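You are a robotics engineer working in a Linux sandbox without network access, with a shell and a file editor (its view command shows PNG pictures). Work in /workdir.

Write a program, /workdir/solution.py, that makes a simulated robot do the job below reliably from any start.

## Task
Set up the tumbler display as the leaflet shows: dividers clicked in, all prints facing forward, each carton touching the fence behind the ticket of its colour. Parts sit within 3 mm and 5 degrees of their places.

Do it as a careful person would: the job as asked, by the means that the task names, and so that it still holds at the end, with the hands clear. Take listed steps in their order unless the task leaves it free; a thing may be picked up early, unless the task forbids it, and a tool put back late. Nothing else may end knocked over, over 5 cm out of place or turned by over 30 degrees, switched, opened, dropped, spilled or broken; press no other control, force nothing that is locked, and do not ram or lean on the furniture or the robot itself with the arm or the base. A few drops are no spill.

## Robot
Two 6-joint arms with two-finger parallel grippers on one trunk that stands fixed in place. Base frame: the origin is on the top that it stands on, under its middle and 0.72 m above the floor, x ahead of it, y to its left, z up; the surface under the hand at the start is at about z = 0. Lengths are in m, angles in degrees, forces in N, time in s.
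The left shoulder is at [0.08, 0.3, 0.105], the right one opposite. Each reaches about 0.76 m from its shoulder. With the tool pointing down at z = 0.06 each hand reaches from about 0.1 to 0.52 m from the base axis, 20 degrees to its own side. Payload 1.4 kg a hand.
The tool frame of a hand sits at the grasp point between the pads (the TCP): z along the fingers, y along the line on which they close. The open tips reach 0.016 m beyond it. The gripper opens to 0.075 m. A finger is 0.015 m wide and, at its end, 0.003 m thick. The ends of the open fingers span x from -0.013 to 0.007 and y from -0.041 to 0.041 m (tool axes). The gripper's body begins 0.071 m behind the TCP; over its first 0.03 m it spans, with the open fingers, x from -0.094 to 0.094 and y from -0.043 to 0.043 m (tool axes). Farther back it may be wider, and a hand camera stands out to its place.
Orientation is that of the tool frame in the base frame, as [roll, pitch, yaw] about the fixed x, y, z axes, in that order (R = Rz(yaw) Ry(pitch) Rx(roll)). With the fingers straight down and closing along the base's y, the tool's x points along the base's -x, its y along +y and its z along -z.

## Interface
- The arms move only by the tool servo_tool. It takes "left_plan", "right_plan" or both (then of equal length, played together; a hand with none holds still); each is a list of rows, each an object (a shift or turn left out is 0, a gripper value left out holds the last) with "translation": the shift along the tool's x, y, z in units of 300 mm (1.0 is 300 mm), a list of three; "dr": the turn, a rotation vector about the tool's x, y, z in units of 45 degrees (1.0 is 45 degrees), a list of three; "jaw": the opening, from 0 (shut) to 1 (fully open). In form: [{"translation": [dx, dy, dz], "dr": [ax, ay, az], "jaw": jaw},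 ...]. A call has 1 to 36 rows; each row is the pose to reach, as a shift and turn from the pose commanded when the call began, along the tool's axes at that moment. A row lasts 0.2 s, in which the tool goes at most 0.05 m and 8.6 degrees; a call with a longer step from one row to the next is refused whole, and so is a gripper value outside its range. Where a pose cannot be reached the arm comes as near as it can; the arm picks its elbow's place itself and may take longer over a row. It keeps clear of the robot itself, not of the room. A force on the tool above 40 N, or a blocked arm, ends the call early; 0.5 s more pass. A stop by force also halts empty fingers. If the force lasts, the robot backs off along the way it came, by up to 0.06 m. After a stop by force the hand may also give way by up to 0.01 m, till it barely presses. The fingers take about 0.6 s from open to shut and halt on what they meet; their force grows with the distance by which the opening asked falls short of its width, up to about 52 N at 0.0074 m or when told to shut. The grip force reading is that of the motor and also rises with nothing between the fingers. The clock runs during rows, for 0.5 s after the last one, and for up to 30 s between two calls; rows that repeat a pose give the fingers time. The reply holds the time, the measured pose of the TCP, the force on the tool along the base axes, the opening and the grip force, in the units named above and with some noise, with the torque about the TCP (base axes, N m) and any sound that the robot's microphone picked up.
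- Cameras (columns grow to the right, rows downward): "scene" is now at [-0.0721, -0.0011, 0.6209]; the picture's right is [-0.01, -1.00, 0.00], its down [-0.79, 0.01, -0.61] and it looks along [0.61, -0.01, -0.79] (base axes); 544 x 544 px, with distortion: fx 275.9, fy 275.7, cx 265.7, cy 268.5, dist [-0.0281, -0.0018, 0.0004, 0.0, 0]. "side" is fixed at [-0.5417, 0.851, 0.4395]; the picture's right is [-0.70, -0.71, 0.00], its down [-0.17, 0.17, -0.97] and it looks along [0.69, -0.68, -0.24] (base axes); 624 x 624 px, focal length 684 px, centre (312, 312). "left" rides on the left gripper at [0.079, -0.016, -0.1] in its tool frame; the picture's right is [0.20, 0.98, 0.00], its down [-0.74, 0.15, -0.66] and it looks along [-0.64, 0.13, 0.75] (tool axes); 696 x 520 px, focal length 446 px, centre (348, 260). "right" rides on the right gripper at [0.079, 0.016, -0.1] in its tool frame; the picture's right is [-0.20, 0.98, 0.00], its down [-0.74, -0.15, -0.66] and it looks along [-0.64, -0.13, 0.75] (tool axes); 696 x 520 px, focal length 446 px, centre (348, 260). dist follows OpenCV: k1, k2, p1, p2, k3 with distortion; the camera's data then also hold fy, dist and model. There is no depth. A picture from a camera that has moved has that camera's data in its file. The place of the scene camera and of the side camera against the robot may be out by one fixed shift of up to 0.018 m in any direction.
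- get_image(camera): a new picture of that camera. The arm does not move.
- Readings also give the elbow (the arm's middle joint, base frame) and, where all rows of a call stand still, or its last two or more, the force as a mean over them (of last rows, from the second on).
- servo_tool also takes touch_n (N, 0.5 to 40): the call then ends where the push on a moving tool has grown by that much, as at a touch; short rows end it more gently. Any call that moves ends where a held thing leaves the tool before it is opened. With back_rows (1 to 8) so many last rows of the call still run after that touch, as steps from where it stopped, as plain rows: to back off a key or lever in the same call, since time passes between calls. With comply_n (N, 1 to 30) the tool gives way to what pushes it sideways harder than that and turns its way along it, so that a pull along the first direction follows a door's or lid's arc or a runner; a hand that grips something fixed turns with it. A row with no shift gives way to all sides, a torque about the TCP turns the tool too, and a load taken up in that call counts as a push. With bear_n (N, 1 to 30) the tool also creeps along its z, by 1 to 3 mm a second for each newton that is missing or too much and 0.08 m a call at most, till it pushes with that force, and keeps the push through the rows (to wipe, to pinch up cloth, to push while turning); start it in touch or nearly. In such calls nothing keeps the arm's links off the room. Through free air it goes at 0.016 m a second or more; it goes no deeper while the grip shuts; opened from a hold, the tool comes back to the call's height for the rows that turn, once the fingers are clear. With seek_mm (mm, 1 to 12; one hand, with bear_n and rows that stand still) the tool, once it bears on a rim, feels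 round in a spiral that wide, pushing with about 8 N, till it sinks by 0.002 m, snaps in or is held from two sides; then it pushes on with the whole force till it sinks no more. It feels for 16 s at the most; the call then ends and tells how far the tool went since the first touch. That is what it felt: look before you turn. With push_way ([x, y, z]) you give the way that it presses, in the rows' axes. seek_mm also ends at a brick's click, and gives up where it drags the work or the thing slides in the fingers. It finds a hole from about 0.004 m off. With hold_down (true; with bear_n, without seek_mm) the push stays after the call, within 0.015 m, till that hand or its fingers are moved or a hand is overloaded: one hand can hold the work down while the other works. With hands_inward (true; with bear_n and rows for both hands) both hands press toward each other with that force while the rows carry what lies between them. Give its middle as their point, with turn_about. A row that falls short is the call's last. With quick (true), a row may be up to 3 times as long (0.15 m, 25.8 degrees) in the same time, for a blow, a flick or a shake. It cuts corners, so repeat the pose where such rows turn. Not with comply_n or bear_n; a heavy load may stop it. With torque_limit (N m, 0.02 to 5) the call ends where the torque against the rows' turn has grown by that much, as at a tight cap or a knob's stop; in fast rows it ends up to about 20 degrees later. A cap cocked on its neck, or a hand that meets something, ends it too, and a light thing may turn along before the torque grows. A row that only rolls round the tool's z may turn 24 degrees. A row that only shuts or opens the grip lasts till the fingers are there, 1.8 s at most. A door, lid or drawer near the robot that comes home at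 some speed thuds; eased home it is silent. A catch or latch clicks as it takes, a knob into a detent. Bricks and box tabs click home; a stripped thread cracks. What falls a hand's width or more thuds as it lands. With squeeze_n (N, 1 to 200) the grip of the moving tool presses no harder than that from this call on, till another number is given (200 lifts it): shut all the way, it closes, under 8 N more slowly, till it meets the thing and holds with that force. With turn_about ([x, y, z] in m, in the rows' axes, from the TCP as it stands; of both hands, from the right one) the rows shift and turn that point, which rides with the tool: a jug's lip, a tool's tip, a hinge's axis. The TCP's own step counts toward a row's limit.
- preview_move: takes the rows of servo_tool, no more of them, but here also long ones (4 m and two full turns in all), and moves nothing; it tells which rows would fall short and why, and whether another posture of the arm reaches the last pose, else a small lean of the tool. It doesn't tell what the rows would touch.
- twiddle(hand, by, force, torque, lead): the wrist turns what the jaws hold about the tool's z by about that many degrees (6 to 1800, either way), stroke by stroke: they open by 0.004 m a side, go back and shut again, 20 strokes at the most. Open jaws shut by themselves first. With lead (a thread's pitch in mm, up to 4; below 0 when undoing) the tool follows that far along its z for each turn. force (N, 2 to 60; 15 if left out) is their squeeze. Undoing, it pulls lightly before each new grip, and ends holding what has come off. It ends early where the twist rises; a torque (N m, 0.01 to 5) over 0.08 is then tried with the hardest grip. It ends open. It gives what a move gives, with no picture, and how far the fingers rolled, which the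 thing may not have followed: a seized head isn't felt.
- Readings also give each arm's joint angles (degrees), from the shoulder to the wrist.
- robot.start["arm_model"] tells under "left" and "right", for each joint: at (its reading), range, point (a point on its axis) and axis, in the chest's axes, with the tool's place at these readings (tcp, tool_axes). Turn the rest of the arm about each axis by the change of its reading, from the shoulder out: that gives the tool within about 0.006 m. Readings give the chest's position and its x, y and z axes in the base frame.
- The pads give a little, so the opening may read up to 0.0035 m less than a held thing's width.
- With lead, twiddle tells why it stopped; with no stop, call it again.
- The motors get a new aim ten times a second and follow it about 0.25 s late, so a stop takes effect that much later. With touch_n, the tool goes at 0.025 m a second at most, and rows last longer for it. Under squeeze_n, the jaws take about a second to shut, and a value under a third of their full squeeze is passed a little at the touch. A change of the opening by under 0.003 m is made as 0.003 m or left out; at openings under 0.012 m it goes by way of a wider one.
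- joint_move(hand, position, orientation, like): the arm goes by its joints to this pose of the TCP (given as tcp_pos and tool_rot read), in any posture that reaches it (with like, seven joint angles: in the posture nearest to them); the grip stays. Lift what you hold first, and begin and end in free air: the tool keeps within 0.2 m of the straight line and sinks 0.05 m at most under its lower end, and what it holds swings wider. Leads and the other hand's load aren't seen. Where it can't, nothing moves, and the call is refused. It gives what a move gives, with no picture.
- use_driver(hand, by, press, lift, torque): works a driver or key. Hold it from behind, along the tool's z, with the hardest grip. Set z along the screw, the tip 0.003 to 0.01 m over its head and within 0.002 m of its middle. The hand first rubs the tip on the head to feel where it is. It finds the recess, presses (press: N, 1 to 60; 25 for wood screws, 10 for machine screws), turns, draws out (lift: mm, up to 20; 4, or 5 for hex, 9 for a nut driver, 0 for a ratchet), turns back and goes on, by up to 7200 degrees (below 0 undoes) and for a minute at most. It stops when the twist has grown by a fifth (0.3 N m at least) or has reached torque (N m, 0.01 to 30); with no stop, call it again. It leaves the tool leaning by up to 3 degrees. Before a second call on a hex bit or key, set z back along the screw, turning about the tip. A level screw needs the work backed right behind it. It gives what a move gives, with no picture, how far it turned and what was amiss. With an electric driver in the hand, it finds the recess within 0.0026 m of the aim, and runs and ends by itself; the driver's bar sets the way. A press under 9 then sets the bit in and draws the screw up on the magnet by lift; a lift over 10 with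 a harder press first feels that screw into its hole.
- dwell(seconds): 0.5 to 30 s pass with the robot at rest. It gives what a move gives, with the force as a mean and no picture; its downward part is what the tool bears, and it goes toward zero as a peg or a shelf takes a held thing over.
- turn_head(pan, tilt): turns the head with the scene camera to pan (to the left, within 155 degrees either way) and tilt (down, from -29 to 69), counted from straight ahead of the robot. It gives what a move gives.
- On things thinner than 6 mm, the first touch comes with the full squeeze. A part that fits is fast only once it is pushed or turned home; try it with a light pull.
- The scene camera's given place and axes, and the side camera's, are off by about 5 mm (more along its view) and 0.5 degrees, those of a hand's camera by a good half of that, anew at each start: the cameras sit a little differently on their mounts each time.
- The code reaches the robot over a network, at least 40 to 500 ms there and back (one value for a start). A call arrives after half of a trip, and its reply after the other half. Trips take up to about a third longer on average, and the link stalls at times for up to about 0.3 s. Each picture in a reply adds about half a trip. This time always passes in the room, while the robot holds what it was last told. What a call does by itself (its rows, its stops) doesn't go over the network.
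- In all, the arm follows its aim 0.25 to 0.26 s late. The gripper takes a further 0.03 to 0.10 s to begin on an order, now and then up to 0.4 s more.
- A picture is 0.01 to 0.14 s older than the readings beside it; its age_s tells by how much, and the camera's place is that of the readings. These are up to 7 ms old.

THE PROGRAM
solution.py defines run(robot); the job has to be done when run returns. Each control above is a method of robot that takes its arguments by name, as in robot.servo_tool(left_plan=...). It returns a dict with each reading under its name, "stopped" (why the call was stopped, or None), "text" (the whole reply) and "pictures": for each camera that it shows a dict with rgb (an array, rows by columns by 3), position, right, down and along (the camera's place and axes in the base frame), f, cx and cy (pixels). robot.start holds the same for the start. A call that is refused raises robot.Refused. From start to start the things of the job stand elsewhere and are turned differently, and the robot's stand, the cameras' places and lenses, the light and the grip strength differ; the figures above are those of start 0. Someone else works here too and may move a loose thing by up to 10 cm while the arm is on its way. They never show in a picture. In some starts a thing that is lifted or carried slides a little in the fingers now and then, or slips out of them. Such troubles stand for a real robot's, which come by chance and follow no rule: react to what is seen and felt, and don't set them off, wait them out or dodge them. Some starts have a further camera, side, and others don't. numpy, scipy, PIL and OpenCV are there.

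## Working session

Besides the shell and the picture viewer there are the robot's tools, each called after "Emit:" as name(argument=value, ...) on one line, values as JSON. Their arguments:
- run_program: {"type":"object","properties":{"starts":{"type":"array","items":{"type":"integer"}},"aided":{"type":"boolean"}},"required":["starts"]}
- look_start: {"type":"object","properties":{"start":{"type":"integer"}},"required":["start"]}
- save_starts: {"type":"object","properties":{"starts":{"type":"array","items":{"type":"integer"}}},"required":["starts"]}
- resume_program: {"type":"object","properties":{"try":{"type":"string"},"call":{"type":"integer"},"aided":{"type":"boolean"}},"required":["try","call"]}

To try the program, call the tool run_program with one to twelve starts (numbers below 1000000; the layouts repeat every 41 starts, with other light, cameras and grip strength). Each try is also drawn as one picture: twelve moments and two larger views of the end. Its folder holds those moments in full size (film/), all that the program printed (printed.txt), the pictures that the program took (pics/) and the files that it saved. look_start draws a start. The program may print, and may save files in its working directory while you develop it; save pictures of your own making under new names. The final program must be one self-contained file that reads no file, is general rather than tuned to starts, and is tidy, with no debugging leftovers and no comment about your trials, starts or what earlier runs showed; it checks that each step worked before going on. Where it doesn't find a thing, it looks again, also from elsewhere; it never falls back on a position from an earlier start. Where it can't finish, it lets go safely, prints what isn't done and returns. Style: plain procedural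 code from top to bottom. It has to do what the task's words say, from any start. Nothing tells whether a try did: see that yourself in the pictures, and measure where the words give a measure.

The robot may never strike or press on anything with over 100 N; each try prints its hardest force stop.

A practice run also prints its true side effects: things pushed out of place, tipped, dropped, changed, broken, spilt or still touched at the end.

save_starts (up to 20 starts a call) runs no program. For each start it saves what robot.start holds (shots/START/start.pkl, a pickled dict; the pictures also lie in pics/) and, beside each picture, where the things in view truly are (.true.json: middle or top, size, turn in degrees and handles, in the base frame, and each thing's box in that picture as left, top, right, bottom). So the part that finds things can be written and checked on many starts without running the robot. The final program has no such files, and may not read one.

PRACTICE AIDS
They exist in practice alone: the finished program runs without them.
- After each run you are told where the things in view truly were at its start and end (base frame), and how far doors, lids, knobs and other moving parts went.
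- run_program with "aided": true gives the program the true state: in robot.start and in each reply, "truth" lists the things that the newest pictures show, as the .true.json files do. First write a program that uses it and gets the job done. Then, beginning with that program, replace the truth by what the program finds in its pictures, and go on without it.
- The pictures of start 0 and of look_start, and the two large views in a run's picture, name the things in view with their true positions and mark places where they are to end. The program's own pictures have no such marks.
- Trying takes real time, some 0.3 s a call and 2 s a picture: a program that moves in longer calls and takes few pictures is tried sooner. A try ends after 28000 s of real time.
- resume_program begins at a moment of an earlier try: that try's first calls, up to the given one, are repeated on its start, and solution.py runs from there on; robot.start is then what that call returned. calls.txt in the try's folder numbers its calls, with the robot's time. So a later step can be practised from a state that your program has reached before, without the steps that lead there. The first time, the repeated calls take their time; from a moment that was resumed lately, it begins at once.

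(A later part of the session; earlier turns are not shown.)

```bash
cd /workdir; sed -n 318,350p runs/054_start3007/out.txt | cut -c1-220; echo ......; sed -n 1040,1140p runs/054_start3007/out.txt | cut -c1-200
```

```text
  offset [2.9 -2.5 36.2 | 4.4 -3.8 -0.3] sd [0.3 0.5 0.5 | 0.2 0.2 0.2] [array([ 1.4, -2. ,  1.3])]
  TRUE header in deck [-3.5 60.7 145.0] believed [-3.6 61.3 144.6] tilt 5 yaw -1 [0.044, 0.246]
    settle [-4.8 1.6 -4.9] [0.00 0.00 0.00 0.00 0.00 0.00]
    settle [-0.8 0.7 -1.0] [0.17 -0.09 -0.46 -0.05 0.27 0.37]
    settle [-1.7 2.6 -1.9] [0.18 0.30 -0.80 0.42 0.12 0.29]
    settle [-3.3 3.9 -3.4] [0.07 0.55 -0.80 0.53 0.01 0.42]
    settle [-2.5 3.1 -5.0] [0.13 0.72 -0.80 0.43 -0.00 0.40]
  feel [0 0 -1] from [1.1 3.1 33.0] to [4.7 4.8 26.1] held 6
    trail 29.5/0.0 29.1/0.0 27.7/0.5 27.4/0.5 26.2/1.0 26.1/1.0
  feel [0 -1 0] from [5.8 4.7 25.2] to [4.0 1.3 14.3] held 3
    trail 4.3,25.6/0.0 -0.4,25.1/0.5 1.3,14.3/-2.4
  feel [-1 0 0] from [4.0 1.3 14.3] to [3.9 2.3 13.7] held 3
    trail 4.5,13.7/0.0 4.2,13.3/0.5 3.9,13.7/1.0
  felt [4.4 0.6 -17.8] top [4.7 4.8 -4.9] True
  level [1.6 0.1 4.7 | 0.1 -0.7 -0.2]
  press 4 [0.1 -0.2 3.1 | 0.1 -0.4 -0.2] [-4.   4.6  3.6] []
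  press 7 [-0.6 -0.8 2.1 | -0.0 -0.2 -0.3] [-3.   5.   5.2] []
  press 11 [-4.4 -2.0 -0.9 | -0.1 0.4 -0.3] [-3.6  4.6 11.5] []
    watch left ('header', 'deck') 80 [6.41 6.68 7.04]
    watch right ('header', 'deck') 80 [3.00 3.35 3.43]
  no way left [-1 53 116 126 127 127 127 126 125 124 121 87 52] [-52 19 80 27 3 3] [25 -30 72 48 0 0]
RAISE 1 there is no clear way for the arm @ release check_seat inspect park travel find_way call 223
Trouble: there is no clear way for the arm
  no way left [-1 53 116 126 127 127 127 126 125 124 121 87 52] [-52 19 80 27 3 3] [25 -30 72 48 0 0]
RAISE 2 there is no clear way for the arm @ persist recover get_clear park travel find_way call 223
    travel right 0 gap [45 54 59 58 52] [45.1] [-25 -30 72 48 0 0] [0] room [107]
    v102 scene deck ok 0.76/696 z=0.3 [-0.0 0.0 0.0 | 0.0 0.0 -0.0]
    v102 scene leaflet stand ok 0.88/329 z=0.9 [0.1 -0.1 -0.1 | -0.0 -0.0 -0.1]
    v102 scene yellow carton ok 0.84/217 z=0.3 [-0.0 0.1 0.0 | -0.0 -0.0 -0.0]
    v102 scene pink carton ok 0.90/231 z=0.2 [-0.0 0.0 0.0 | -0.0 -0.0 -0.0]
    v102 scene blue carton ok 0.90/231 z=0.6 [-0.2 0.0 0.0 | -0.0 -0.0 -0.0]
    v103 scene deck ok 0.75/696 z=0.2 [-0.0 0.0 0.0 | 0.0 0.0 -0.0]
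    v103 scene leaflet stand ok 0.88/330 z=0.8 [0.1 -0.0 -0.1 | -0.0 -0.0 -0.1]
......
  feel [0 0 -1] from [-0.7 8.7 6.5] to [0.2 9.4 4.5] held 4
    trail 4.9/0.0 4.8/0.0 4.5/0.5 4.5/1.0
  feel [0 -1 0] from [0.2 9.4 4.5] to [0.7 -4.3 6.0] held 10
    trail 8.7,5.0/0.0 7.1,4.5/0.0 7.2,4.6/0.0 0.4,5.1/0.5 -1.5,4.9/0.1 -1.6,5.8/0.1 -3.0,5.8/0.6 -3.2,5.6/0.6 -3.7,5.7/1.1 -4.3,6.0/1.6
  pushed [-0.5 -1.2 3.7 | 0.5 0.1 -0.4]
  TRUE pink carton in deck [1.4 -23.6 81.0] believed [-0.4 -24.2 84.2] tilt 1 yaw 0 [0.018, 0.144]
    v299 left  deck ok 0.71/223 z=0.3 [-0.1 0.2 -0.1 | -0.0 0.0 0.0]
    v300 right deck MISS 0.00/0 z=0.0 [-0.0 0.0 -0.0 | 0.0 0.0 -0.0]
    v301 left  pink carton ok 0.96/54 z=0.9 [-1.3 0.4 -0.4 | 0.2 0.2 -0.1]
    v302 right pink carton ok 0.97/30 z=3.4 [0.3 -0.2 -3.3 | -0.2 -0.3 0.1]
  offset [-0.2 -1.2 0.3 | 0.4 -0.1 -0.4] sd [1.5 0.9 2.1 | 0.5 0.5 0.5] [array([ 0.1,  0.6, -1.1])]
  TRUE pink carton in deck [-0.8 -23.3 81.0] believed [-0.4 -24.1 80.8] tilt 0 yaw -1 [0.018, 0.144]
    watch left ('pink carton', 'deck') 80 [5.99 9.23 10.86]
    watch right ('pink carton', 'deck') 80 [3.59 3.97 4.17]
    travel left 0 gap [123 126 127 115 52] [51.9] [25 -30 72 48 0 0] [0] room [118]
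    watch right ('pink carton', 'deck') 200 [2.90 3.41 3.42]
    travel right 3 gap [18 105 102 64 41] [17.6] [-17 -25 122 70 -35 77] [0] room [18]
    v303 right deck ok 0.75/344 z=1.3 [-6.2 -3.1 -3.2 | -0.7 0.6 -0.2]
    v303 right pink carton ok 0.94/191 z=0.6 [-0.8 -0.1 -0.0 | -0.3 0.1 -0.2]
    v303 right yellow carton ok 0.89/152 z=1.8 [0.2 0.1 -0.1 | -0.3 -0.1 -0.2]
  seat pink carton [-0.9 -0.2 -0.1 | 0.0 0.1 -0.1]
  TRUE pink carton in deck [-0.3 -22.5 81.0] believed [-0.8 -22.7 80.4] tilt 0 yaw 0 [0.018, 0.143]
DONE pink carton [-0.9 -0.2 -0.1 | 0.0 0.1 -0.1]
    v304 scene deck ok 0.74/425 z=0.1 [-0.0 -0.0 0.0 | 0.0 0.0 -0.0]
    v304 scene leaflet stand ok 0.93/383 z=0.4 [-0.0 -0.0 -0.0 | -0.0 -0.0 -0.0]
    v304 scene blue carton ok 0.89/217 z=0.2 [-0.0 0.0 -0.0 | -0.0 0.0 -0.0]
  deck ease [0.25 0.25 0.25 0.25] 0.7041719990398287
   candidate [318.4 -198.7 0.0 | 0.0 0.0 -46.3] [1.00 0.90 -0.01 1.00]
   candidate [318.4 -218.7 0.0 | 0.0 0.0 -36.3] [1.00 1.00 -0.01 1.00]
DRAG right header [-80.0 0.0 80.0 | 171.7 -0.0 54.1] 2 of 2 [338.4 -198.7 -0.0 | 0.0 -0.0 -56.3] [318.4 -218.7 0.0 | 0.0 0.0 -36.3]
    standoff [22 44] [-34 7 -8] [125 115] [2 2]
    travel right 1 gap [42 85 88 64 43] [41.7] [67 37 79 85 29 -52] [0] room [42]
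    v305 right deck ok 0.82/140 z=1.2 [0.3 1.8 1.3 | -0.5 -0.1 0.4]
    offlook deck [-0.2 -1.3 -0.3]
    travel right 3 gap [49 41 33 26 21] [21.4] [62 38 76 85 30 -57] [0] room [21]
    v306 right deck ok 0.75/135 z=1.6 [1.3 -0.6 -0.1 | -0.2 0.2 -0.2]
    v306 right header MISS 0.66/53 z=0.7 [0.2 -0.1 -0.2 | -0.7 0.3 0.0]
RAISE 4 the header is not where it was @ persist do_step arrange drag_deck close_on lose call 881
Trouble: the header is not where it was
    travel right 2 gap [27 72 126 88 52] [27.1] [-25 -30 72 48 0 0] [0] room [27]
    v307 scene deck ok 0.71/436 z=0.1 [-0.0 0.0 0.0 | 0.0 0.0 -0.0]
    v307 scene leaflet stand ok 0.89/507 z=0.3 [-0.0 -0.0 0.0 | 0.0 -0.0 -0.0]
    v307 scene blue carton ok 0.93/231 z=0.2 [-0.0 0.0 -0.0 | -0.0 0.0 -0.0]
    watch right ('header', 'deck') 200 [3.62 3.69 4.06]
    travel right 0 gap [50 107 123 125 79] [50.0] [34 -7 89 79 25 -90] [0] room [79]
    v308 right deck ok 0.70/335 z=0.5 [-0.8 0.6 -1.6 | 0.1 0.4 -0.0]
    v308 right header ok 0.94/176 z=0.4 [0.3 0.0 -1.5 | -0.3 -0.2 -0.3]
    v308 right yellow carton ok 0.96/41 z=0.8 [0.1 -0.1 -0.3 | 0.3 0.1 0.0]
    v308 right pink carton ok 0.91/91 z=1.0 [0.1 -0.2 0.3 | -0.1 0.0 -0.1]
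    v309 scene deck ok 0.72/436 z=0.1 [-0.0 0.0 0.0 | 0.0 0.0 -0.0]
    v309 scene leaflet stand ok 0.77/186 z=0.5 [-0.0 0.1 -0.0 | 0.0 -0.0 0.0]
    v309 scene blue carton ok 0.95/143 z=0.2 [-0.0 0.0 0.0 | -0.0 -0.0 -0.0]
  deck ease [0.27 0.27 0.27 0.27] 0.7292116308178064
PLAN blue carton 66 0.51055164264711 right [0.0 0.0 90.4 | 178.5 -0.0 23.5]
    standoff [19 40] [24 -10 25] [95 115] [1 0]
    travel right 0 gap [76 80 55 41 40] [38.2] [-50 -2 95 87 -12 52] [0] room [38]
    v310 right blue carton ok 0.91/188 z=1.6 [0.2 2.1 -1.2 | 0.8 0.1 0.3]
    offlook blue carton [-1.0 0.2 1.5]
    travel right 3 gap [40 34 29 23 19] [19.2] [-52 -3 103 86 -12 50] [0] room [19]
    v311 right blue carton ok 0.92/131 z=0.6 [0.3 0.5 -0.2 | 0.1 -0.1 0.1]
    v312 right blue carton ok 0.90/131 z=1.4 [0.8 -1.2 0.4 | -0.0 0.0 0.2]
  gripped 0.0554 [3.4 1.2 0.9 | 0.3 0.2 -0.6]
    v313 right blue carton ok 0.85/129 z=1.6 [-0.7 1.3 -0.1 | 0.8 0.1 -0.1]
    standoff [20 40] [23 -16 10] [149 155] [1 1]
    travel right 3 gap [22 66 58 127 40] [21.7] [9 8 82 86 6 -115] [0] room [22]
    v314 right deck ok 0.84/177 z=0.7 [0.1 -1.1 -0.0 | -0.0 0.2 0.0]
    offlook deck [-0.5 0.9 0.5]
    travel right 3 gap [40 37 31 25 20] [19.8] [13 5 87 86 6 -111] [0] room [20]
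    watch left ('blue carton', 'deck') 200 [8.90 9.54 10.24]
    travel left 0 gap [52 121 124 126 99] [51.6] [-36 -5 118 32 51 8] [0] room [99]
    v315 left  deck ok 0.81/280 z=0.6 [-2.1 -3.8 -2.0 | -0.1 0.1 -0.1]
    v316 right deck ok 0.80/194 z=0.6 [0.3 0.0 0.5 | 0.1 0.1 -0.0]
    v316 right blue carton ok 0.88/129 z=0.8 [0.1 0.3 0.2 | 0.2 0.1 -0.1]
    v317 left  blue carton ok 0.81/125 z=1.0 [0.3 -0.5 0.2 | 0.3 0.1 -0.1]
  offset [9.4 9.5 82.7 | 1.7 8.9 0.9] sd [0.4 0.3 0.4 | 0.2 0.3 0.2] [array([ 1.5, -0.3, -0.8])]
  TRUE blue carton in deck [85.6 -15.1 163.0] believed [85.0 -14.8 162.4] tilt 9 yaw 0 [0.096, 0.23]
    v318 left  deck ok 0.79/279 z=0.5 [-0.1 0.1 -0.0 | 0.0 0.0 0.0]
    v319 right deck ok 0.72/177 z=0.4 [0.4 0.5 0.3 | 0.1 0.0 0.0]
    v319 right blue carton ok 0.85/129 z=0.1 [-0.0 0.0 0.0 | 0.0 0.0 0.0]
    v320 left  blue carton~ ok 0.93/98 z=1.4 [4.1 -0.9 1.2 | -0.3 0.3 -0.1]
  offset [-0.3 7.8 63.6 | -0.2 9.3 0.6] sd [1.6 0.4 0.5 | 0.3 0.9 0.3] [array([1.3, 0.6, 0.4])]
  TRUE blue carton in deck [71.7 -14.4 143.0] believed [75.8 -14.4 143.3] tilt 9 yaw 0 [0.077, 0.21]
    settle [-0.6 1.9 3.4] [0.00 0.00 0.00 0.00 0.00 0.00]
    settle [-0.9 1.1 0.1] [-0.30 0.12 0.41 -0.44 -0.02 0.12]
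    settle [-0.8 0.5 -1.0] [-0.53 0.42 0.08 -0.27 -0.09 0.04]
    settle [0.9 0.6 1.0] [-0.60 0.32 0.05 -0.31 -0.05 0.02]
    settle [-0.1 0.2 -0.4] [-0.60 0.22 0.32 -0.43 -0.00 0.09]
  feel [0 0 -1] from [1.5 7.7 38.7] to [2.0 7.5 28.7] free 5
    trail 38.7/0.0 34.6/0.5 32.7/0.1 30.1/0.1 28.7/0.0
    v321 left  deck ok 0.79/279 z=0.9 [-0.1 0.2 -0.1 | 0.0 0.0 0.0]
    v322 right deck ok 0.89/127 z=0.5 [-0.9 0.8 -0.4 | 0.1 0.2 -0.1]
    v322 right blue carton ok 0.76/118 z=3.6 [-8.3 0.5 -1.1 | 0.1 2.5 -0.3]
    v323 left  blue carton ok 0.95/41 z=1.4 [0.0 -0.6 -0.1 | 0.1 -0.1 0.0]
  offset [2.0 5.2 22.7 | -1.7 0.6 -0.0] sd [0.2 0.3 0.4 | 0.3 0.3 0.2] [array([3. , 1.3, 9.8])]
  TRUE blue carton in deck [69.0 -15.0 104.0] believed [68.7 -15.4 103.1] tilt 3 yaw 0 [0.04, 0.168]
RAISE 5 the blue carton does not go down in its lane @ run set_up persist do_step set_in shelve call 920
Trouble: the blue carton does not go down in its lane
    travel left 0 gap [99 126 124 121 52] [51.9] [25 -30 72 48 0 0] [0] room [99]
    travel right 3 gap [0 120 58 54 52] [-1.5] [-25 -30 72 48 0 0] [0] room [-1]
    v324 scene deck ok 0.70/437 z=0.1 [-0.0 -0.0 0.0 | 0.0 0.0 -0.0]
    v324 scene leaflet stand ok 0.89/507 z=0.3 [0.0 0.0 -0.0 | 0.0 -0.0 -0.0]
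```

```bash
cd /workdir; sed -n 636,800p runs/054_start3005/out.txt | cut -c1-220
```

```text
    travel left 3 gap [11 91 123 122 106] [11.4] [25 -30 72 48 0 0] [55] room [11]
    watch right ('divider 1', 'deck') 200 [3.11 3.38 3.40]
    travel right 0 gap [67 60 54 47 41] [41.2] [28 36 64 79 -31 -31] [0] room [41]
    v221 right deck ok 0.79/359 z=0.4 [-0.6 -0.4 -0.1 | -0.2 0.1 0.0]
    v221 right divider 1 ok 0.88/91 z=0.5 [0.4 0.2 -0.4 | -0.8 0.2 -0.0]
  seat divider 1 [0.4 0.1 -0.3 | -0.8 0.2 -0.0]
  TRUE divider 1 in deck [99.0 8.0 36.0] believed [98.5 8.5 35.7] tilt 0 yaw 90 [0.008, 0.064]
DONE divider 1 [0.4 0.1 -0.3 | -0.8 0.2 -0.0]
    v222 scene deck ok 0.59/583 z=0.1 [-0.0 0.0 0.0 | 0.0 0.0 -0.0]
    v222 scene leaflet stand ok 0.79/176 z=0.9 [0.1 0.1 0.0 | 0.0 0.0 -0.0]
    v222 scene yellow carton ok 0.92/231 z=0.2 [0.0 -0.0 0.0 | 0.0 0.0 0.0]
    v222 scene pink carton ok 0.86/175 z=0.2 [-0.0 -0.0 -0.0 | 0.0 0.0 0.0]
    v222 scene blue carton ok 0.77/231 z=0.2 [0.0 0.0 0.0 | -0.0 0.0 0.0]
  deck ease [0.45 0.45 0.45 0.45 0.45 0.45 0.45] 0.9533264556980691
PLAN fence 0 0.5946722877192244 left [49.5 -0.0 31.7 | -176.5 0.0 35.1]
    travel right 0 gap [41 59 57 86 52] [41.2] [-25 -30 72 48 0 0] [0] room [41]
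    standoff [18 40] [3 6 39] [168 166] [12 10]
    travel left 0 gap [53 126 126 84 40] [38.3] [-18 50 35 81 -20 -63] [0] room [38]
    v223 left  header rack ok 0.80/231 z=3.7 [-11.9 -1.4 -2.4 | -1.1 0.4 1.3]
    offlook header rack [11.3 -3.0 0.7]
    travel left 3 gap [32 35 39 29 19] [19.1] [-19 53 39 79 -20 -64] [0] room [19]
    v224 left  header rack ok 0.77/251 z=3.4 [-0.9 0.3 1.9 | -0.8 0.1 0.5]
    v224 left  fence ok 0.84/113 z=1.1 [-1.2 0.5 -0.1 | 0.3 -0.5 0.1]
  stopped: stopped in row 3 (left hand): the arm was blocked; the commanded pose is now the measured one []
RAISE 1 the hand met something on its way to the fence @ set_up persist do_step fetch take close_on call 547
Trouble: the hand met something on its way to the fence
    travel left 3 gap [23 90 125 126 52] [22.8] [25 -30 72 48 0 0] [0] room [23]
    travel left 0 gap [67 63 59 55 52] [51.9] [25 -30 72 48 0 0] [0] room [118]
    travel left 0 gap [70 65 60 56 52] [51.9] [25 -30 72 48 0 0] [0] room [118]
RAISE 2 the arm did not get there @ set_up persist recover get_clear park travel call 552
    v225 scene deck ok 0.57/583 z=0.3 [-0.0 0.0 0.0 | 0.0 0.0 -0.0]
    v225 scene leaflet stand ok 0.86/467 z=0.2 [0.0 -0.0 0.0 | 0.0 0.0 0.0]
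    v225 scene yellow carton ok 0.93/231 z=0.2 [0.0 0.0 0.0 | 0.0 0.0 0.0]
    v225 scene pink carton ok 0.88/231 z=0.1 [-0.0 -0.0 -0.0 | 0.0 0.0 -0.0]
    v225 scene blue carton ok 0.77/231 z=0.2 [0.0 0.0 0.0 | -0.0 0.0 0.0]
    v226 scene deck ok 0.57/583 z=0.3 [-0.0 0.0 0.0 | 0.0 0.0 -0.0]
    v226 scene leaflet stand ok 0.86/467 z=0.2 [0.0 -0.0 0.0 | 0.0 0.0 0.0]
    v226 scene yellow carton ok 0.93/231 z=0.2 [0.0 -0.0 0.0 | 0.0 0.0 0.0]
    v226 scene pink carton ok 0.89/231 z=0.1 [-0.0 0.0 -0.0 | 0.0 0.0 -0.0]
    v226 scene blue carton ok 0.77/231 z=0.1 [0.0 0.0 0.0 | -0.0 0.0 0.0]
  deck ease [0.48 0.48 0.48 0.48 0.48 0.48 0.48] 0.9811259510207236
PLAN fence 0 0.5491802128152898 left [49.5 -0.0 31.0 | -173.9 0.0 46.6]
    standoff [21 40] [-10 -15 26] [175 169] [13 5]
    travel left 0 gap [63 109 122 75 40] [28.2] [-24 48 43 78 -28 -68] [0] room [28]
  stopped: None ["left hand out of reach, approached as far as the arm can: row 16 (row 16: the arm can't take that pose from this posture; short by 0.017 m and 1.0 degrees)"]
    travel left 3 gap [24 33 43 53 40] [23.5] [-24 48 43 78 -28 -68] [0] room [24]
    v227 left  header rack ok 0.76/202 z=2.3 [-9.6 16.0 15.3 | -0.3 1.2 -0.2]
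    offlook header rack [10.2 -17.4 -6.4]
    travel left 3 gap [23 42 51 47 16] [16.4] [-22 47 51 70 -28 -66] [0] room [16]
    v228 left  header rack ok 0.84/253 z=5.2 [3.9 -12.4 -10.0 | -0.9 -0.9 0.5]
    v228 left  fence ok 0.88/109 z=0.4 [-0.1 0.2 -0.3 | 0.5 0.0 0.0]
    v229 left  header rack ok 0.88/255 z=3.8 [3.4 -4.8 -3.1 | -0.6 -0.5 -0.5]
    v229 left  fence ok 0.90/113 z=0.9 [-0.0 0.3 -0.6 | 0.8 -0.0 -0.0]
  gripped 0.0019 [-5.9 0.9 0.0 | -2.0 -0.1 1.1]
    v230 left  fence ok 0.85/48 z=2.2 [1.0 0.6 -5.4 | -0.1 -2.2 -0.5]
  ways [-2.7 2.9 2.8 5.4] 1 1 [2.4 3.5]
    standoff [-0 45] [-14 -7 47] [19 28] [36 26]
    travel left 3 gap [10 97 127 56 28] [10.4] [-32 -37 131 53 19 35] [0] room [10]
    v231 left  deck MISS 0.44/94 z=4.5 [-5.8 -15.4 -36.6 | -0.8 0.4 -0.5]
    offlook misses the deck
    v232 left  header MISS 0.66/102 z=6.7 [-0.5 -18.7 -46.1 | -0.5 -1.7 -0.9]
    v232 left  divider 1 MISS 0.44/73 z=0.5 [2.1 0.7 0.1 | 0.0 0.0 0.2]
    v232 left  divider 2 MISS 0.00/0 z=0.0 [0.0 0.0 0.0 | 0.0 -0.0 0.0]
    v232 left  divider 3 MISS 0.21/70 z=1.4 [-3.1 -4.5 4.7 | -0.2 0.0 -0.3]
    v232 left  divider 4 MISS 0.49/76 z=5.5 [-15.4 4.9 -40.8 | -0.1 -0.4 -1.6]
    offlook deck [0.0 1.4 -0.0]
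    travel left 3 gap [37 44 57 47 -0] [-0.3] [-27 -35 141 43 22 40] [5] room [-0]
    watch right ('fence', 'deck') 200 [4.97 5.43 6.20]
    travel right 0 gap [53 86 67 63 51] [50.8] [30 28 77 68 -43 -83] [0] room [51]
    v233 right deck ok 0.71/293 z=1.0 [-1.0 3.0 0.8 | 0.2 0.3 -0.6]
    v234 left  deck MISS 0.37/147 z=4.8 [-7.8 -21.0 -39.9 | -1.0 0.4 -1.0]
    v235 right fence MISS 0.50/87 z=2.4 [2.4 -3.1 -0.9 | 0.0 -3.9 0.7]
    v236 left  fence ok 0.96/47 z=0.5 [0.4 -0.2 -0.5 | -0.1 -0.4 0.1]
  offset [-2.8 -2.1 43.6 | -4.7 4.2 0.3] sd [5.6 6.0 8.9 | 0.8 1.3 0.7] [array([0.1, 0.7, 0.4])]
  TRUE fence in deck [10.7 -28.0 125.0] believed [1.2 -51.2 76.2] tilt 4 yaw -178 [0.105, 0.145]
    v237 right deck ok 0.73/265 z=0.1 [0.0 -0.0 0.0 | 0.0 0.0 -0.0]
    v238 left  deck ok 0.61/139 z=5.6 [-10.3 -21.9 -45.4 | -0.2 -0.1 -1.8]
    v239 right fence MISS 0.58/77 z=3.0 [3.7 -1.9 -4.0 | 0.7 -2.1 0.7]
    v240 left  fence ok 0.93/47 z=0.2 [0.1 -0.1 -0.5 | -0.0 -0.3 0.1]
  offset [-14.1 -22.2 69.3 | -5.0 3.9 1.9] sd [2.5 0.6 2.0 | 0.5 1.2 0.3] [array([ 0.3, -0.2,  0.2])]
  TRUE fence in deck [13.4 -25.7 106.0] believed [12.5 -28.2 101.5] tilt 4 yaw -178 [0.086, 0.125]
    settle [11.5 -2.5 20.9] [0.00 0.00 0.00 0.00 0.00 0.00]
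    settle [14.2 -6.6 18.3] [-0.27 0.80 0.80 -0.80 0.43 0.10]
    settle [14.5 -7.6 18.2] [-0.79 0.80 0.80 -0.80 -0.17 -0.24]
    settle [14.7 -8.4 18.7] [-0.80 0.80 0.80 -0.52 -0.41 -0.32]
    settle [15.5 -7.8 18.4] [-0.62 0.80 0.80 -0.25 -0.31 -0.09]
  feel [0 0 -1] from [-17.2 -15.9 36.9] to [1.4 2.1 0.1] free 8
    trail 36.7/0.0 29.9/0.5 25.0/0.1 20.1/0.0 15.2/0.0 10.0/0.0 5.3/0.0 0.1/0.0
    v241 right deck ok 0.71/249 z=1.0 [0.1 0.1 -0.1 | -0.0 0.0 0.0]
    v242 left  deck ok 0.68/154 z=2.7 [-2.0 -3.2 -6.1 | -0.3 0.1 -0.1]
    v243 right fence~ MISS 0.42/97 z=1.6 [10.5 0.2 0.6 | 0.5 -9.0 0.1]
    v244 left  fence ok 0.87/48 z=1.5 [0.6 0.2 -0.3 | 0.1 -1.3 -0.1]
  offset [7.4 4.4 29.0 | -2.9 -0.5 -0.3] sd [1.5 0.4 2.1 | 0.4 1.3 0.3] [array([-0.2, -0.2, -1.6])]
  TRUE fence in deck [-10.9 -56.2 52.0] believed [-7.2 -57.9 53.0] tilt 7 yaw 180 [0.022, 0.082]
    v245 right deck ok 0.73/249 z=0.3 [0.0 0.0 0.0 | -0.0 -0.0 -0.0]
    v246 left  deck ok 0.68/190 z=1.2 [0.1 0.8 -0.0 | 0.3 -0.3 0.1]
    v247 right fence MISS 0.45/75 z=2.3 [2.5 -1.0 -3.9 | 0.2 -2.8 0.8]
    v248 left  fence ok 0.82/51 z=1.8 [1.3 0.5 -0.9 | 0.4 -0.8 -0.1]
  offset [2.2 1.1 19.4 | -3.1 1.9 -0.4] sd [1.6 0.4 2.0 | 0.4 1.3 0.3] [array([-0.8, -0.2,  1.1])]
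  TRUE fence in deck [-4.0 -54.0 47.0] believed [-2.9 -54.9 47.9] tilt 3 yaw 180 [0.024, 0.07]
    settle [-5.5 4.9 -3.1] [-0.80 0.80 0.80 0.17 -0.55 -0.19]
    settle [-2.0 0.3 -0.7] [-0.80 0.05 0.80 -0.80 -0.27 -0.40]
    settle [-1.3 1.4 -1.2] [-0.63 0.03 0.76 -0.80 -0.17 -0.26]
    settle [-1.6 0.8 -0.4] [-0.80 -0.01 0.67 -0.80 -0.40 -0.58]
    settle [-1.4 1.0 -0.4] [-0.80 0.04 0.64 -0.80 -0.42 -0.62]
  feel [0 0 -1] from [-3.6 -3.9 17.5] to [-2.5 -2.9 4.7] free 6
    trail 14.6/0.0 12.6/0.0 10.2/0.0 8.1/0.0 6.0/0.0 4.7/0.0
    v249 right deck ok 0.74/266 z=0.4 [0.1 0.0 -0.0 | -0.0 -0.0 -0.0]
    v250 left  deck ok 0.69/219 z=0.7 [0.4 0.1 -0.1 | 0.2 -0.2 -0.0]
    v251 right fence MISS 0.42/65 z=2.8 [2.9 -1.0 -0.1 | 0.2 -1.0 1.0]
    v252 left  fence ok 0.96/49 z=1.4 [-0.6 -0.5 0.2 | -0.4 0.0 0.1]
  offset [-0.6 -0.1 25.3 | -4.2 3.8 0.7] sd [1.4 0.4 1.9 | 0.3 1.2 0.3] [array([-0.3,  0.2, -2.2])]
  TRUE fence in deck [-3.2 -51.1 56.0] believed [-0.9 -52.1 57.3] tilt 3 yaw -179 [0.037, 0.075]
    v253 right deck ok 0.76/260 z=0.2 [0.0 0.0 0.0 | -0.0 -0.0 0.0]
    v254 left  deck ok 0.69/218 z=1.0 [0.4 -0.8 -0.3 | 0.0 -0.2 -0.2]
    v255 right fence MISS 0.46/74 z=2.8 [3.4 -0.8 -2.1 | 0.1 -3.4 0.8]
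    v256 left  fence ok 0.95/49 z=0.2 [-0.1 -0.0 0.3 | -0.0 0.1 0.0]
  offset [-3.5 -0.5 22.3 | -4.8 4.5 0.2] sd [1.3 0.4 2.0 | 0.3 1.2 0.3] [array([-0.1,  0.4,  0.2])]
  TRUE fence in deck [-0.3 -51.9 53.0] believed [1.7 -53.0 55.4] tilt 3 yaw -179 [0.035, 0.071]
    settle [-1.8 0.7 -0.7] [-0.80 0.07 0.62 -0.80 -0.47 -0.72]
    settle [-0.7 1.6 -1.2] [-0.57 0.09 0.54 -0.80 -0.13 -0.39]
    settle [-0.7 0.2 1.5] [-0.80 -0.37 0.66 -0.80 -0.23 -0.61]
    settle [-2.2 1.1 -1.3] [-0.73 -0.04 0.75 -0.80 -0.12 -0.45]
    settle [-1.3 -0.1 0.2] [-0.79 -0.18 0.71 -0.80 -0.19 -0.52]
  feel [0 0 -1] from [-4.7 -1.3 18.2] to [-3.6 -1.4 3.5] free 8
    trail 15.6/0.0 14.4/0.0 13.0/0.0 11.1/0.0 9.4/0.0 7.2/0.0 5.1/0.0 3.5/0.0
    v257 right deck ok 0.70/271 z=0.4 [0.0 -0.0 0.1 | -0.0 0.0 0.0]
    v258 left  deck ok 0.68/197 z=0.9 [0.2 0.8 0.6 | 0.2 -0.2 0.1]
    v259 right fence MISS 0.49/82 z=2.9 [3.6 -0.5 -2.3 | 0.2 -3.7 0.6]
    v260 left  fence ok 0.68/65 z=1.6 [0.5 0.6 -1.0 | 0.2 -0.6 -0.3]
  offset [-1.5 1.5 23.6 | -3.9 3.5 -0.6] sd [1.4 0.4 2.0 | 0.3 1.2 0.3] [array([ 0.6, -0.4, -1.1])]
  TRUE fence in deck [-1.2 -54.8 54.0] believed [0.2 -56.1 54.8] tilt 3 yaw 180 [0.036, 0.073]
    v261 right deck ok 0.73/261 z=0.3 [0.0 0.0 0.0 | -0.0 -0.0 -0.0]
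    v262 left  deck ok 0.70/218 z=0.7 [0.2 0.1 -0.3 | 0.1 -0.1 -0.1]
    v263 right fence MISS 0.62/66 z=2.8 [3.3 -0.8 -1.4 | 0.1 -2.7 0.8]
    v264 left  fence ok 0.91/48 z=1.5 [0.1 -0.7 0.3 | -0.3 0.2 0.3]
  offset [-2.9 -3.8 20.9 | -4.6 4.7 -0.1] sd [1.5 0.4 2.0 | 0.3 1.2 0.3] [array([ 0.9, -0.3,  0.8])]
  TRUE fence in deck [0.5 -49.0 53.0] believed [1.1 -50.2 54.4] tilt 4 yaw 180 [0.033, 0.073]
    settle [-2.3 0.9 0.2] [-0.66 0.14 0.61 -0.80 -0.14 -0.39]
    settle [-1.2 1.4 0.8] [-0.64 -0.16 0.80 -0.80 -0.17 -0.40]
    settle [-2.3 1.1 -0.2] [-0.80 -0.06 0.80 -0.80 -0.38 -0.73]
    settle [-2.9 1.2 -2.3] [-0.80 0.12 0.75 -0.80 -0.35 -0.71]
    settle [-1.8 0.6 0.8] [-0.75 -0.20 0.65 -0.80 -0.30 -0.63]
  feel [0 0 -1] from [-3.9 -5.0 18.8] to [-3.4 -2.9 5.4] held 9
    trail 15.4/0.0 13.6/0.0 11.5/0.0 9.4/0.0 6.7/0.0 5.5/0.0 5.4/0.0 5.3/0.5 5.4/1.0
  feel [0 1 0] from [-3.0 -2.8 5.3] to [-1.6 -0.9 0.5] held 3
    trail -1.6,5.6/0.0 -0.4,3.5/0.0 -0.9,0.5/-3.5
  feel [1 0 0] from [-1.6 -0.9 0.5] to [-1.0 -1.2 -0.6] held 5
    trail -1.8,-0.1/0.0 -1.5,-0.4/0.5 -1.3,-0.3/1.0 -1.3,-0.5/1.5 -1.0,-0.6/2.0
  felt [-2.0 -1.5 -12.1] top [-3.4 -2.9 -5.6] True
  level [2.9 4.1 5.9 | -0.1 0.8 -1.1]
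  press 4 [4.5 4.5 5.1 | -0.2 0.1 -1.1] [-9.2  6.2 12.2] []
  press 7 [5.1 4.9 4.6 | -0.1 -0.0 -1.0] [-7.1  5.5 15.6] []
  press 11 [5.6 6.6 3.9 | 0.2 -0.5 -1.1] [-9.1  6.7 18.4] []
RAISE 3 the fence does not go home @ run set_up persist do_step set_in insert call 660
Trouble: the fence does not go home
    travel right 0 gap [49 60 64 86 52] [47.1] [-25 -30 72 48 0 0] [0] room [47]
    travel left 3 gap [6 79 58 51 52] [6.2] [25 -30 72 48 0 0] [0] room [6]
    v265 scene deck ok 0.56/583 z=0.3 [-0.0 0.0 0.0 | 0.0 0.0 -0.0]
    v265 scene leaflet stand ok 0.86/467 z=0.2 [0.0 -0.0 0.0 | 0.0 0.0 0.0]
    v265 scene yellow carton ok 0.93/231 z=0.2 [0.0 0.0 0.0 | 0.0 0.0 0.0]
    v265 scene pink carton ok 0.88/231 z=0.1 [-0.0 0.0 -0.0 | 0.0 0.0 -0.0]
    v265 scene blue carton ok 0.77/231 z=0.1 [-0.0 0.0 0.0 | -0.0 0.0 0.0]
    v266 scene deck ok 0.55/583 z=0.3 [-0.0 0.0 0.0 | 0.0 0.0 -0.0]
    v266 scene leaflet stand ok 0.86/467 z=0.2 [0.0 -0.0 0.0 | 0.0 0.0 0.0]
```

```bash
cd /workdir; ls runs/054_start3005 | head -20; sed -n 540,580p runs/054_start3005/calls.txt | cut -c1-200; grep -n "def sent" -A22 dev/*.py | head -60
```

```text
calls.txt
film
film.png
log.pkl
out.txt
pics
printed.txt
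solution.py
trouble1.pkl
trouble2.pkl
trouble3.pkl
v001.jpg
v002.jpg
v003.jpg
v004.jpg
v005.jpg
v006.jpg
v007.jpg
v008.jpg
v009.jpg
540 884.2 s servo_tool
541 889.6 s servo_tool
542 891.6 s servo_tool
543 891.9 s get_image
544 892.5 s get_image
545 897.3 s servo_tool
546 900.9 s servo_tool
547 902.6 s servo_tool
548 903.0 s get_image
549 904.7 s servo_tool
550 905.0 s get_image
551 906.6 s servo_tool
552 908.3 s servo_tool
553 910.1 s servo_tool
554 914.4 s servo_tool
555 916.2 s servo_tool
556 917.8 s servo_tool
557 918.1 s get_image
558 918.8 s get_image
559 921.0 s servo_tool
560 925.2 s servo_tool
561 927.3 s servo_tool
562 927.6 s get_image
563 930.6 s servo_tool
564 930.9 s get_image
565 933.1 s servo_tool
566 933.4 s get_image
567 935.5 s servo_tool
568 937.1 s servo_tool
569 939.2 s servo_tool
570 939.5 s get_image
571 945.6 s servo_tool
572 945.9 s get_image
573 946.6 s get_image
574 949.6 s servo_tool
575 955.4 s servo_tool
576 955.6 s get_image
577 956.2 s get_image
578 958.6 s servo_tool
579 958.9 s get_image
580 959.4 s get_image
```

```bash
cd /workdir; grep -rn "def sent" -A16 src dev/*.py dev/*.txt 2>/dev/null | head -40; cat dev/build.py; python3 - <<'E'
import pickle
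L=pickle.load(open('runs/054_start3005/log.pkl','rb'))
print(type(L), len(L))
x=L[0] if isinstance(L,list) else L
print(type(x), x.keys() if hasattr(x,'keys') else len(x))
E
```

```text
import glob,sys,re
src=''.join(open(n).read()+'\n' for n in sorted(glob.glob('/workdir/src/[a-z]_*.py')))
args=sys.argv[1:]
if args==['final']:
    src=''.join(l for l in src.splitlines(True) if not l.rstrip().endswith('#D'))
    src=re.sub(r'\n+(# -----)',r'\n\n\n\1',src); src=re.sub(r'\n{2,}(def |class )',r'\n\n\n\1',src).rstrip()+'\n'
else:
    src+='\nrun2=run\n'+open('/workdir/dev/dbg.py').read()+''.join(open(a).read() for a in args)
open('/workdir/solution.py','w').write(src)
compile(src,'solution.py','exec')
<class 'list'> 1198
<class 'tuple'> 7
```

```bash
cd /workdir; grep -n "def sent" -A14 dev/dbg.py; python3 - <<'E'
import pickle, numpy as np
np.set_printoptions(precision=1, suppress=True, linewidth=200)
L=pickle.load(open('runs/054_start3005/log.pkl','rb'))
for x in L[:1]: print([type(a) for a in x])
for x in L:
    if 543<=x[0]<=580 if isinstance(x[0],int) else False: print(x)
E
```

```text
[<class 'str'>, <class 'str'>, <class 'numpy.ndarray'>, <class 'numpy.ndarray'>, <class 'NoneType'>, <class 'dict'>, <class 'dict'>]
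```

```bash
cd /workdir; grep -n "sent" dev/dbg.py; python3 - <<'E'
import pickle, numpy as np
np.set_printoptions(precision=1, suppress=True, linewidth=220)
L=pickle.load(open('runs/054_start3005/log.pkl','rb'))
print(L[0][0], L[0][1], L[0][5], {k:str(v)[:60] for k,v in L[0][6].items()})
for i,x in enumerate(L):
    r=x[6]
    if 886<r['time']<975 and x[1]=='left':
        print(i, round(r['time'],1), 'rows',len(x[2]),'aim', np.degrees(x[2][-1]), 'q', np.degrees(x[3]), 'd', np.degrees(x[3]-x[2][-1]), r['left_contact_force'], r['left_tcp_pos'], (r['stopped'] or '')[:30])
E
```

```text
23:def _sent(hand,part,opening,options,reply):
26:DEV.sent=_sent
move left {} {'stopped': 'None', 'text': 'time: 4.7\nleft_tcp_pos: [0.2817, 0.4039, 0.5171]\nleft_tool_r', 'time': '4.7', 'left_tcp_pos': '[0.2817, 0.4039, 0.5171]', 'left_tool_rot': '[2.5, 88.9, 27.6]', 'left_contact_force': '[0.0, 0.5, 2.3]', 'left_moment': '[-0.07, 0.08, -0.02]', 'left_gripper_width': '0.0751', 'left_gripper_force': '0.1', 'left_joint angles': '[-25.0, -30.3, 0.0, 71.8, 47.5, 90.1, -0.1]', 'left_elbow': '[-0.0431, 0.2519, 0.333]', 'right_tcp_pos': '[0.3047, -0.2967, 0.124]', 'right_tool_rot': '[179.7, -1.8, 180.0]', 'right_contact_force': '[0.1, -0.3, 0.2]', 'right_moment': '[-0.02, -0.01, 0.01]', 'right_gripper_width': '0.0751', 'right_gripper_force': '0.2', 'right_joint angles': '[0.5, 5.2, 0.0, 99.7, 76.9, 89.7, 0.5]', 'right_elbow': '[0.1038, -0.3001, 0.368]', "left joints allow a turn about the tool's z of": '[110.0, -110.0]', 'chest position': '[-0.0, -0.0, 0.105]', 'chest axes': '[[1.0, 0.0, 0.0], [0.0, 1.0, 0.0], [0.0, 0.0, 1.0]]', 'head pan, tilt': '[-7.2, 57.1]', 'pictures': '{}'}
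334 889.6 rows 20 aim [ 22.6 -30.2  72.1  44.6  -0.8  -2.4] q [-51.   14.9  93.5  60.6 -17.5 -67.9] d [-73.6  45.1  21.4  16.  -16.7 -65.5] [0.9, -3.0, 2.5] [0.2942, 0.3897, 0.5283] 
337 900.9 rows 15 aim [-21.1  49.7  34.9  78.2 -21.5 -65.6] q [ 19.  -29.2  70.7  45.4  -3.9  -2.2] d [ 40.  -78.8  35.8 -32.8  17.6  63.4] [4.0, -2.9, 1.9] [0.5505, 0.1365, 0.1256] 
338 902.6 rows 4 aim [-21.1  49.7  34.9  78.2 -21.5 -65.6] q [-20.9  51.2  31.1  80.1 -21.2 -65.3] d [ 0.1  1.5 -3.8  1.9  0.3  0.4] [7.6, -2.3, 2.8] [0.5509, 0.1377, 0.1239] 
339 904.7 rows 3 aim [-21.3  57.1  30.3  79.9 -22.6 -66.9] q [-21.   51.1  31.9  80.1 -21.4 -65.3] d [ 0.3 -6.   1.5  0.2  1.2  1.6] [-1.6, 1.2, -0.4] [0.5559, 0.1351, 0.0795] 
340 906.6 rows 4 aim [-20.3  59.7  28.6  79.4 -22.6 -66.4] q [-21.3  58.   28.4  81.  -22.5 -66.5] d [-1.  -1.8 -0.2  1.6  0.1 -0.1] [3.0, -1.2, 0.2] [0.5746, 0.1344, 0.0803] stopped in row 3 (left hand): 
341 908.3 rows 4 aim [-20.7  62.6  19.8  81.5 -22.8 -66.9] q [-20.7  62.6  19.8  81.5 -22.8 -66.9] d [0. 0. 0. 0. 0. 0.] [0.1, -0.9, -0.2] [0.5744, 0.1341, 0.0831] 
342 910.1 rows 6 aim [-21.6  61.1  17.4  84.4 -23.  -67.7] q [-20.7  62.8  18.7  82.2 -22.7 -66.7] d [ 0.9  1.7  1.3 -2.3  0.4  1. ] [1.6, 0.5, -0.8] [0.5752, 0.1267, 0.1001] 
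343 914.4 rows 18 aim [ 23.2 -22.6  58.2  52.9  -2.2  -3.2] q [-21.5  62.5  15.7  83.3 -22.9 -67.4] d [-44.6  85.1 -42.5  30.4 -20.7 -64.2] [0.7, -0.7, 6.9] [0.3061, 0.4052, 0.5587] 
344 916.2 rows 6 aim [ 23.2 -22.6  58.2  52.9  -2.2  -3.5] q [21.3  6.2  3.6 84.2 -3.8 -3. ] d [ -1.9  28.8 -54.6  31.3  -1.6   0.5] [-0.4, -0.1, 15.1] [0.3063, 0.4057, 0.5513] 
345 917.8 rows 5 aim [ 23.2 -22.6  58.2  52.9  -2.2  -3.5] q [21.1  5.3  6.  84.6 -4.2 -3.1] d [ -2.   28.  -52.2  31.8  -2.    0.4] [1.9, 0.1, 15.3] [0.2985, 0.4096, 0.5546] 
346 921.0 rows 4 aim [25.1  4.2  6.3 84.3 -0.2 -3.4] q [25.   4.5  6.2 84.5 -0.3 -3.2] d [-0.1  0.3 -0.1  0.2 -0.2  0.2] [0.9, 0.5, 14.7] [0.2984, 0.4096, 0.5547] 
347 925.2 rows 18 aim [-26.4  55.3  29.   83.1 -30.8 -71.7] q [24.9  4.3  6.5 84.3 -0.6 -3.3] d [ 51.3 -51.  -22.5   1.2  30.3  68.4] [-1.8, 1.5, -3.0] [0.6362, 0.1821, 0.1739] 
348 927.3 rows 7 aim [-26.4  54.8  29.   83.5 -30.5 -71.7] q [-18.7  61.2   9.8  71.1 -38.  -55.5] d [  7.7   6.4 -19.2 -12.4  -7.5  16.2] [0.0, -0.4, 0.1] [0.5425, 0.113, 0.1119] 
349 930.6 rows 10 aim [-24.1  60.   24.5  81.8 -31.6 -68.9] q [-26.8  50.9  34.   79.9 -30.8 -71.5] d [-2.7 -9.1  9.4 -1.9  0.8 -2.6] [5.1, -3.1, -0.4] [0.5639, 0.1315, 0.0914] 
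350 933.1 rows 6 aim [-22.8  58.4  33.   75.3 -30.5 -67.8] q [-24.   58.9  25.5  81.4 -31.3 -68.7] d [-1.3  0.5 -7.5  6.  -0.7 -0.9] [-6.8, 2.6, -1.7] [0.5691, 0.1434, 0.0662] 
351 935.5 rows 5 aim [-21.6  58.5  37.4  70.9 -29.9 -66.1] q [-22.6  58.5  31.8  76.3 -30.7 -67.8] d [-1.   0.  -5.6  5.4 -0.8 -1.7] [7.5, -4.6, 3.0] [0.5748, 0.1513, 0.048] 
352 937.1 rows 4 aim [-21.6  58.5  37.4  70.9 -29.9 -66.1] q [-21.3  58.8  35.4  72.1 -30.  -66. ] d [ 0.4  0.3 -1.9  1.2 -0.1  0.1] [-1.8, 0.4, 0.5] [0.5732, 0.1535, 0.0477] 
353 939.2 rows 7 aim [-21.   60.2  25.2  81.1 -29.6 -65.5] q [-21.1  59.2  34.6  73.1 -30.1 -65.6] d [-0.1 -1.   9.3 -8.  -0.5 -0.1] [3.1, -1.9, -1.2] [0.5771, 0.1554, 0.0849] 
354 945.6 rows 25 aim [-34.1 -27.5 112.5  62.3  16.8  32.7] q [-20.6  61.2  22.5  81.  -29.3 -65.2] d [ 13.5  88.7 -90.   18.7 -46.2 -97.9] [1.1, 0.5, 1.6] [0.2442, 0.1497, 0.2036] 
355 949.6 rows 9 aim [-29.2 -25.3 122.4  52.2  19.   36.8] q [-33.4 -26.8 110.8  63.7  16.9  32.9] d [ -4.2  -1.5 -11.6  11.5  -2.2  -3.9] [0.2, 1.4, 1.1] [0.2657, 0.1541, 0.1532] 
357 958.6 rows 6 aim [-28.6 -25.  126.9  47.   20.   37.4] q [-28.9 -25.5 121.5  53.1  19.1  36.8] d [-0.4 -0.5 -5.3  6.1 -0.8 -0.7] [0.3, -0.2, 0.2] [0.2692, 0.1531, 0.1335] 
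358 963.1 rows 13 aim [-29.7 -30.7 140.2  39.   20.8  38. ] q [-28.4 -25.1 125.9  48.4  19.6  37.4] d [  1.3   5.6 -14.3   9.4  -1.3  -0.7] [-2.4, 3.0, 13.5] [0.254, 0.1555, 0.1084] 
359 965.7 rows 10 aim [-30.  -29.4 141.   38.2  21.3  38.1] q [-29.2 -32.2 136.8  40.6  20.   37.7] d [ 0.8 -2.7 -4.2  2.4 -1.2 -0.4] [-4.3, 4.9, 14.4] [0.2556, 0.1519, 0.1067] 
360 968.7 rows 12 aim [-30.5 -29.4 141.   38.2  20.3  37.5] q [-28.9 -31.8 137.4  39.1  21.5  38.4] d [ 1.6 -2.4 -3.6  1.   1.2  0.9] [-3.5, 3.7, 14.7] [0.2557, 0.1507, 0.1067] 
361 971.7 rows 12 aim [-30.5 -29.4 141.   38.8  20.1  37.4] q [-29.4 -31.9 137.5  38.7  21.   38. ] d [ 1.1 -2.5 -3.5 -0.1  0.9  0.6] [-2.2, 3.2, 15.0] [0.2561, 0.1495, 0.1068] 
362 974.8 rows 12 aim [-30.1 -29.4 141.   39.   20.5  37.9] q [-29.9 -31.5 137.2  38.7  20.5  37.6] d [ 0.2 -2.  -3.8 -0.3 -0.  -0.4] [-6.3, 3.2, 13.9] [0.2566, 0.1505, 0.107] 
```

```bash
cd /workdir; sed -n 60,95p src/a_geometry.py; grep -n "header rack" runs/054_start3005/out.txt | cut -c1-150; grep -n "BASE\[" src/*.py | cut -c1-170
```

```text
    """The shift and the rotation vector of a pose."""
    return np.r_[T[:3, 3], Rotation.from_matrix(T[:3, :3]).as_rotvec()]


def carry(T, points):
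    return points @ np.swapaxes(T[..., :3, :3], -1, -2) + T[..., None, :3, 3]


def yaw_of(T):
    return np.arctan2(T[..., 1, 0], T[..., 0, 0])


def wrap(angle):
    return (angle + np.pi) % (2 * np.pi) - np.pi


# ---------------------------------------------------------------- the arms

HANDS = ('left', 'right')
SIDE = {'left': -1, 'right': 1}
BASE = {'left': np.array([0.06, 0.3, 0.105]), 'right': np.array([0.06, -0.3, 0.105])}
SHOULDER, UPPER, FORE, WRIST, BEND = 0.02, 0.264, 0.25224, 0.0745, 0.24005
TOOL = np.array([0.044, 0.0, 0.1657])
LOW = np.array([-148, -88, 22, -88, -80, -118]) * DEG
HIGH = np.array([148, 118, 175, 88, 80, 118]) * DEG
OPENING = 0.075


def joint_frames(hand, q):
    """The frame after each of the six joints, and then the tool."""
    q = np.moveaxis(np.asarray(q, float), -1, 0)
    frames = [shift(*BASE[hand]) @ turn(2, q[0])]
    frames.append(frames[-1] @ shift(SHOULDER) @ turn(1, q[1]))
    frames.append(frames[-1] @ shift(z=UPPER) @ turn(1, q[2] - BEND))
    frames.append(frames[-1] @ shift(z=FORE) @ turn(1, q[3] + BEND))
    frames.append(frames[-1] @ shift(z=WRIST) @ turn(0, q[4]))
3:  find header rack False [0.64 0.64 0.63] [623.3 145.2 0.0 | -0.0 -0.0 -135.3]
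4:    v3 scene header rack ok 0.75/587 z=0.3 [0.0 0.2 -3.0 | -0.1 -0.1 0.0]
28:    v5 left  header rack MISS 0.00/0 z=0.0 [0.0 0.0 0.0 | -0.0 0.0 -0.0]
39:    v6 right header rack MISS 0.00/0 z=0.0 [0.0 -0.0 0.0 | -0.0 0.0 0.0]
50:    v7 left  header rack MISS 0.00/0 z=0.0 [0.0 -0.0 0.0 | -0.0 -0.0 0.0]
61:    v8 right header rack MISS 0.00/0 z=0.0 [0.0 0.0 0.0 | -0.0 0.0 0.0]
72:    v9 right header rack MISS 0.42/269 z=3.4 [-0.1 3.6 -2.5 | 0.1 -0.2 0.0]
88:    watch left ('header rack',) 200 [1.61 1.69 1.70]
90:    v13 left  header rack ok 0.84/490 z=3.3 [5.0 3.4 -5.4 | -1.2 -0.4 0.6]
351:    v148 right header rack ok 0.80/124 z=3.0 [0.9 -11.1 -4.4 | -2.0 -0.5 -2.5]
353:    v149 right header rack ok 0.62/104 z=1.8 [-2.3 -3.5 -12.5 | -0.1 -0.7 0.3]
654:    v223 left  header rack ok 0.80/231 z=3.7 [-11.9 -1.4 -2.4 | -1.1 0.4 1.3]
655:    offlook header rack [11.3 -3.0 0.7]
657:    v224 left  header rack ok 0.77/251 z=3.4 [-0.9 0.3 1.9 | -0.8 0.1 0.5]
682:    v227 left  header rack ok 0.76/202 z=2.3 [-9.6 16.0 15.3 | -0.3 1.2 -0.2]
683:    offlook header rack [10.2 -17.4 -6.4]
685:    v228 left  header rack ok 0.84/253 z=5.2 [3.9 -12.4 -10.0 | -0.9 -0.9 0.5]
687:    v229 left  header rack ok 0.88/255 z=3.8 [3.4 -4.8 -3.1 | -0.6 -0.5 -0.5]
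src/a_geometry.py:91:    frames = [shift(*BASE[hand]) @ turn(2, q[0])]
src/a_geometry.py:107:    w = T[..., :3, 3] - R @ TOOL - BASE[hand]
src/e_motion.py:175:    return [box(shift(*BASE[hand]), (130, 130, 150), (0, 0, -105)), box(frames[1], (150, 150, 350), (0, 0, -10)),
src/e_motion.py:184:    foot = tool - BASE[hand]
src/e_motion.py:187:    least = ((frames[4][..., :3, 3] - BASE[hand]) * frames[0][..., :3, 0]).sum(-1) - 0.03
src/f_looking.py:44:    q[:, 0] = np.arctan2(*(target[0] - BASE[hand])[1::-1]) + RANDOM.uniform(-1, 1, len(q))
src/g_grasps.py:134:    centres = carry(fk(hand, motor_angles(hand, ik(hand, tools))), balls[:, :3]) - BASE[hand]
src/h_parts.py:26:    goals = shift(*np.outer(along * np.sign(along @ (goal[:3, 3] - BASE[hand])), np.arange(11) * MM)) @ goal
src/j_deck.py:60:    room = gap(carry(decks, rim), 0, boxes[1:] + [box(shift(*BASE[hand][:2]), (100, 210, 100)) for hand in HANDS])
src/l_survey.py:77:    return sorted(HANDS, key=lambda hand: norm(point[:2] - BASE[hand][:2]))
src/l_survey.py:93:    table = table[np.min([norm(table - BASE[hand], axis=1) for hand in HANDS], 0) < 0.55]
```

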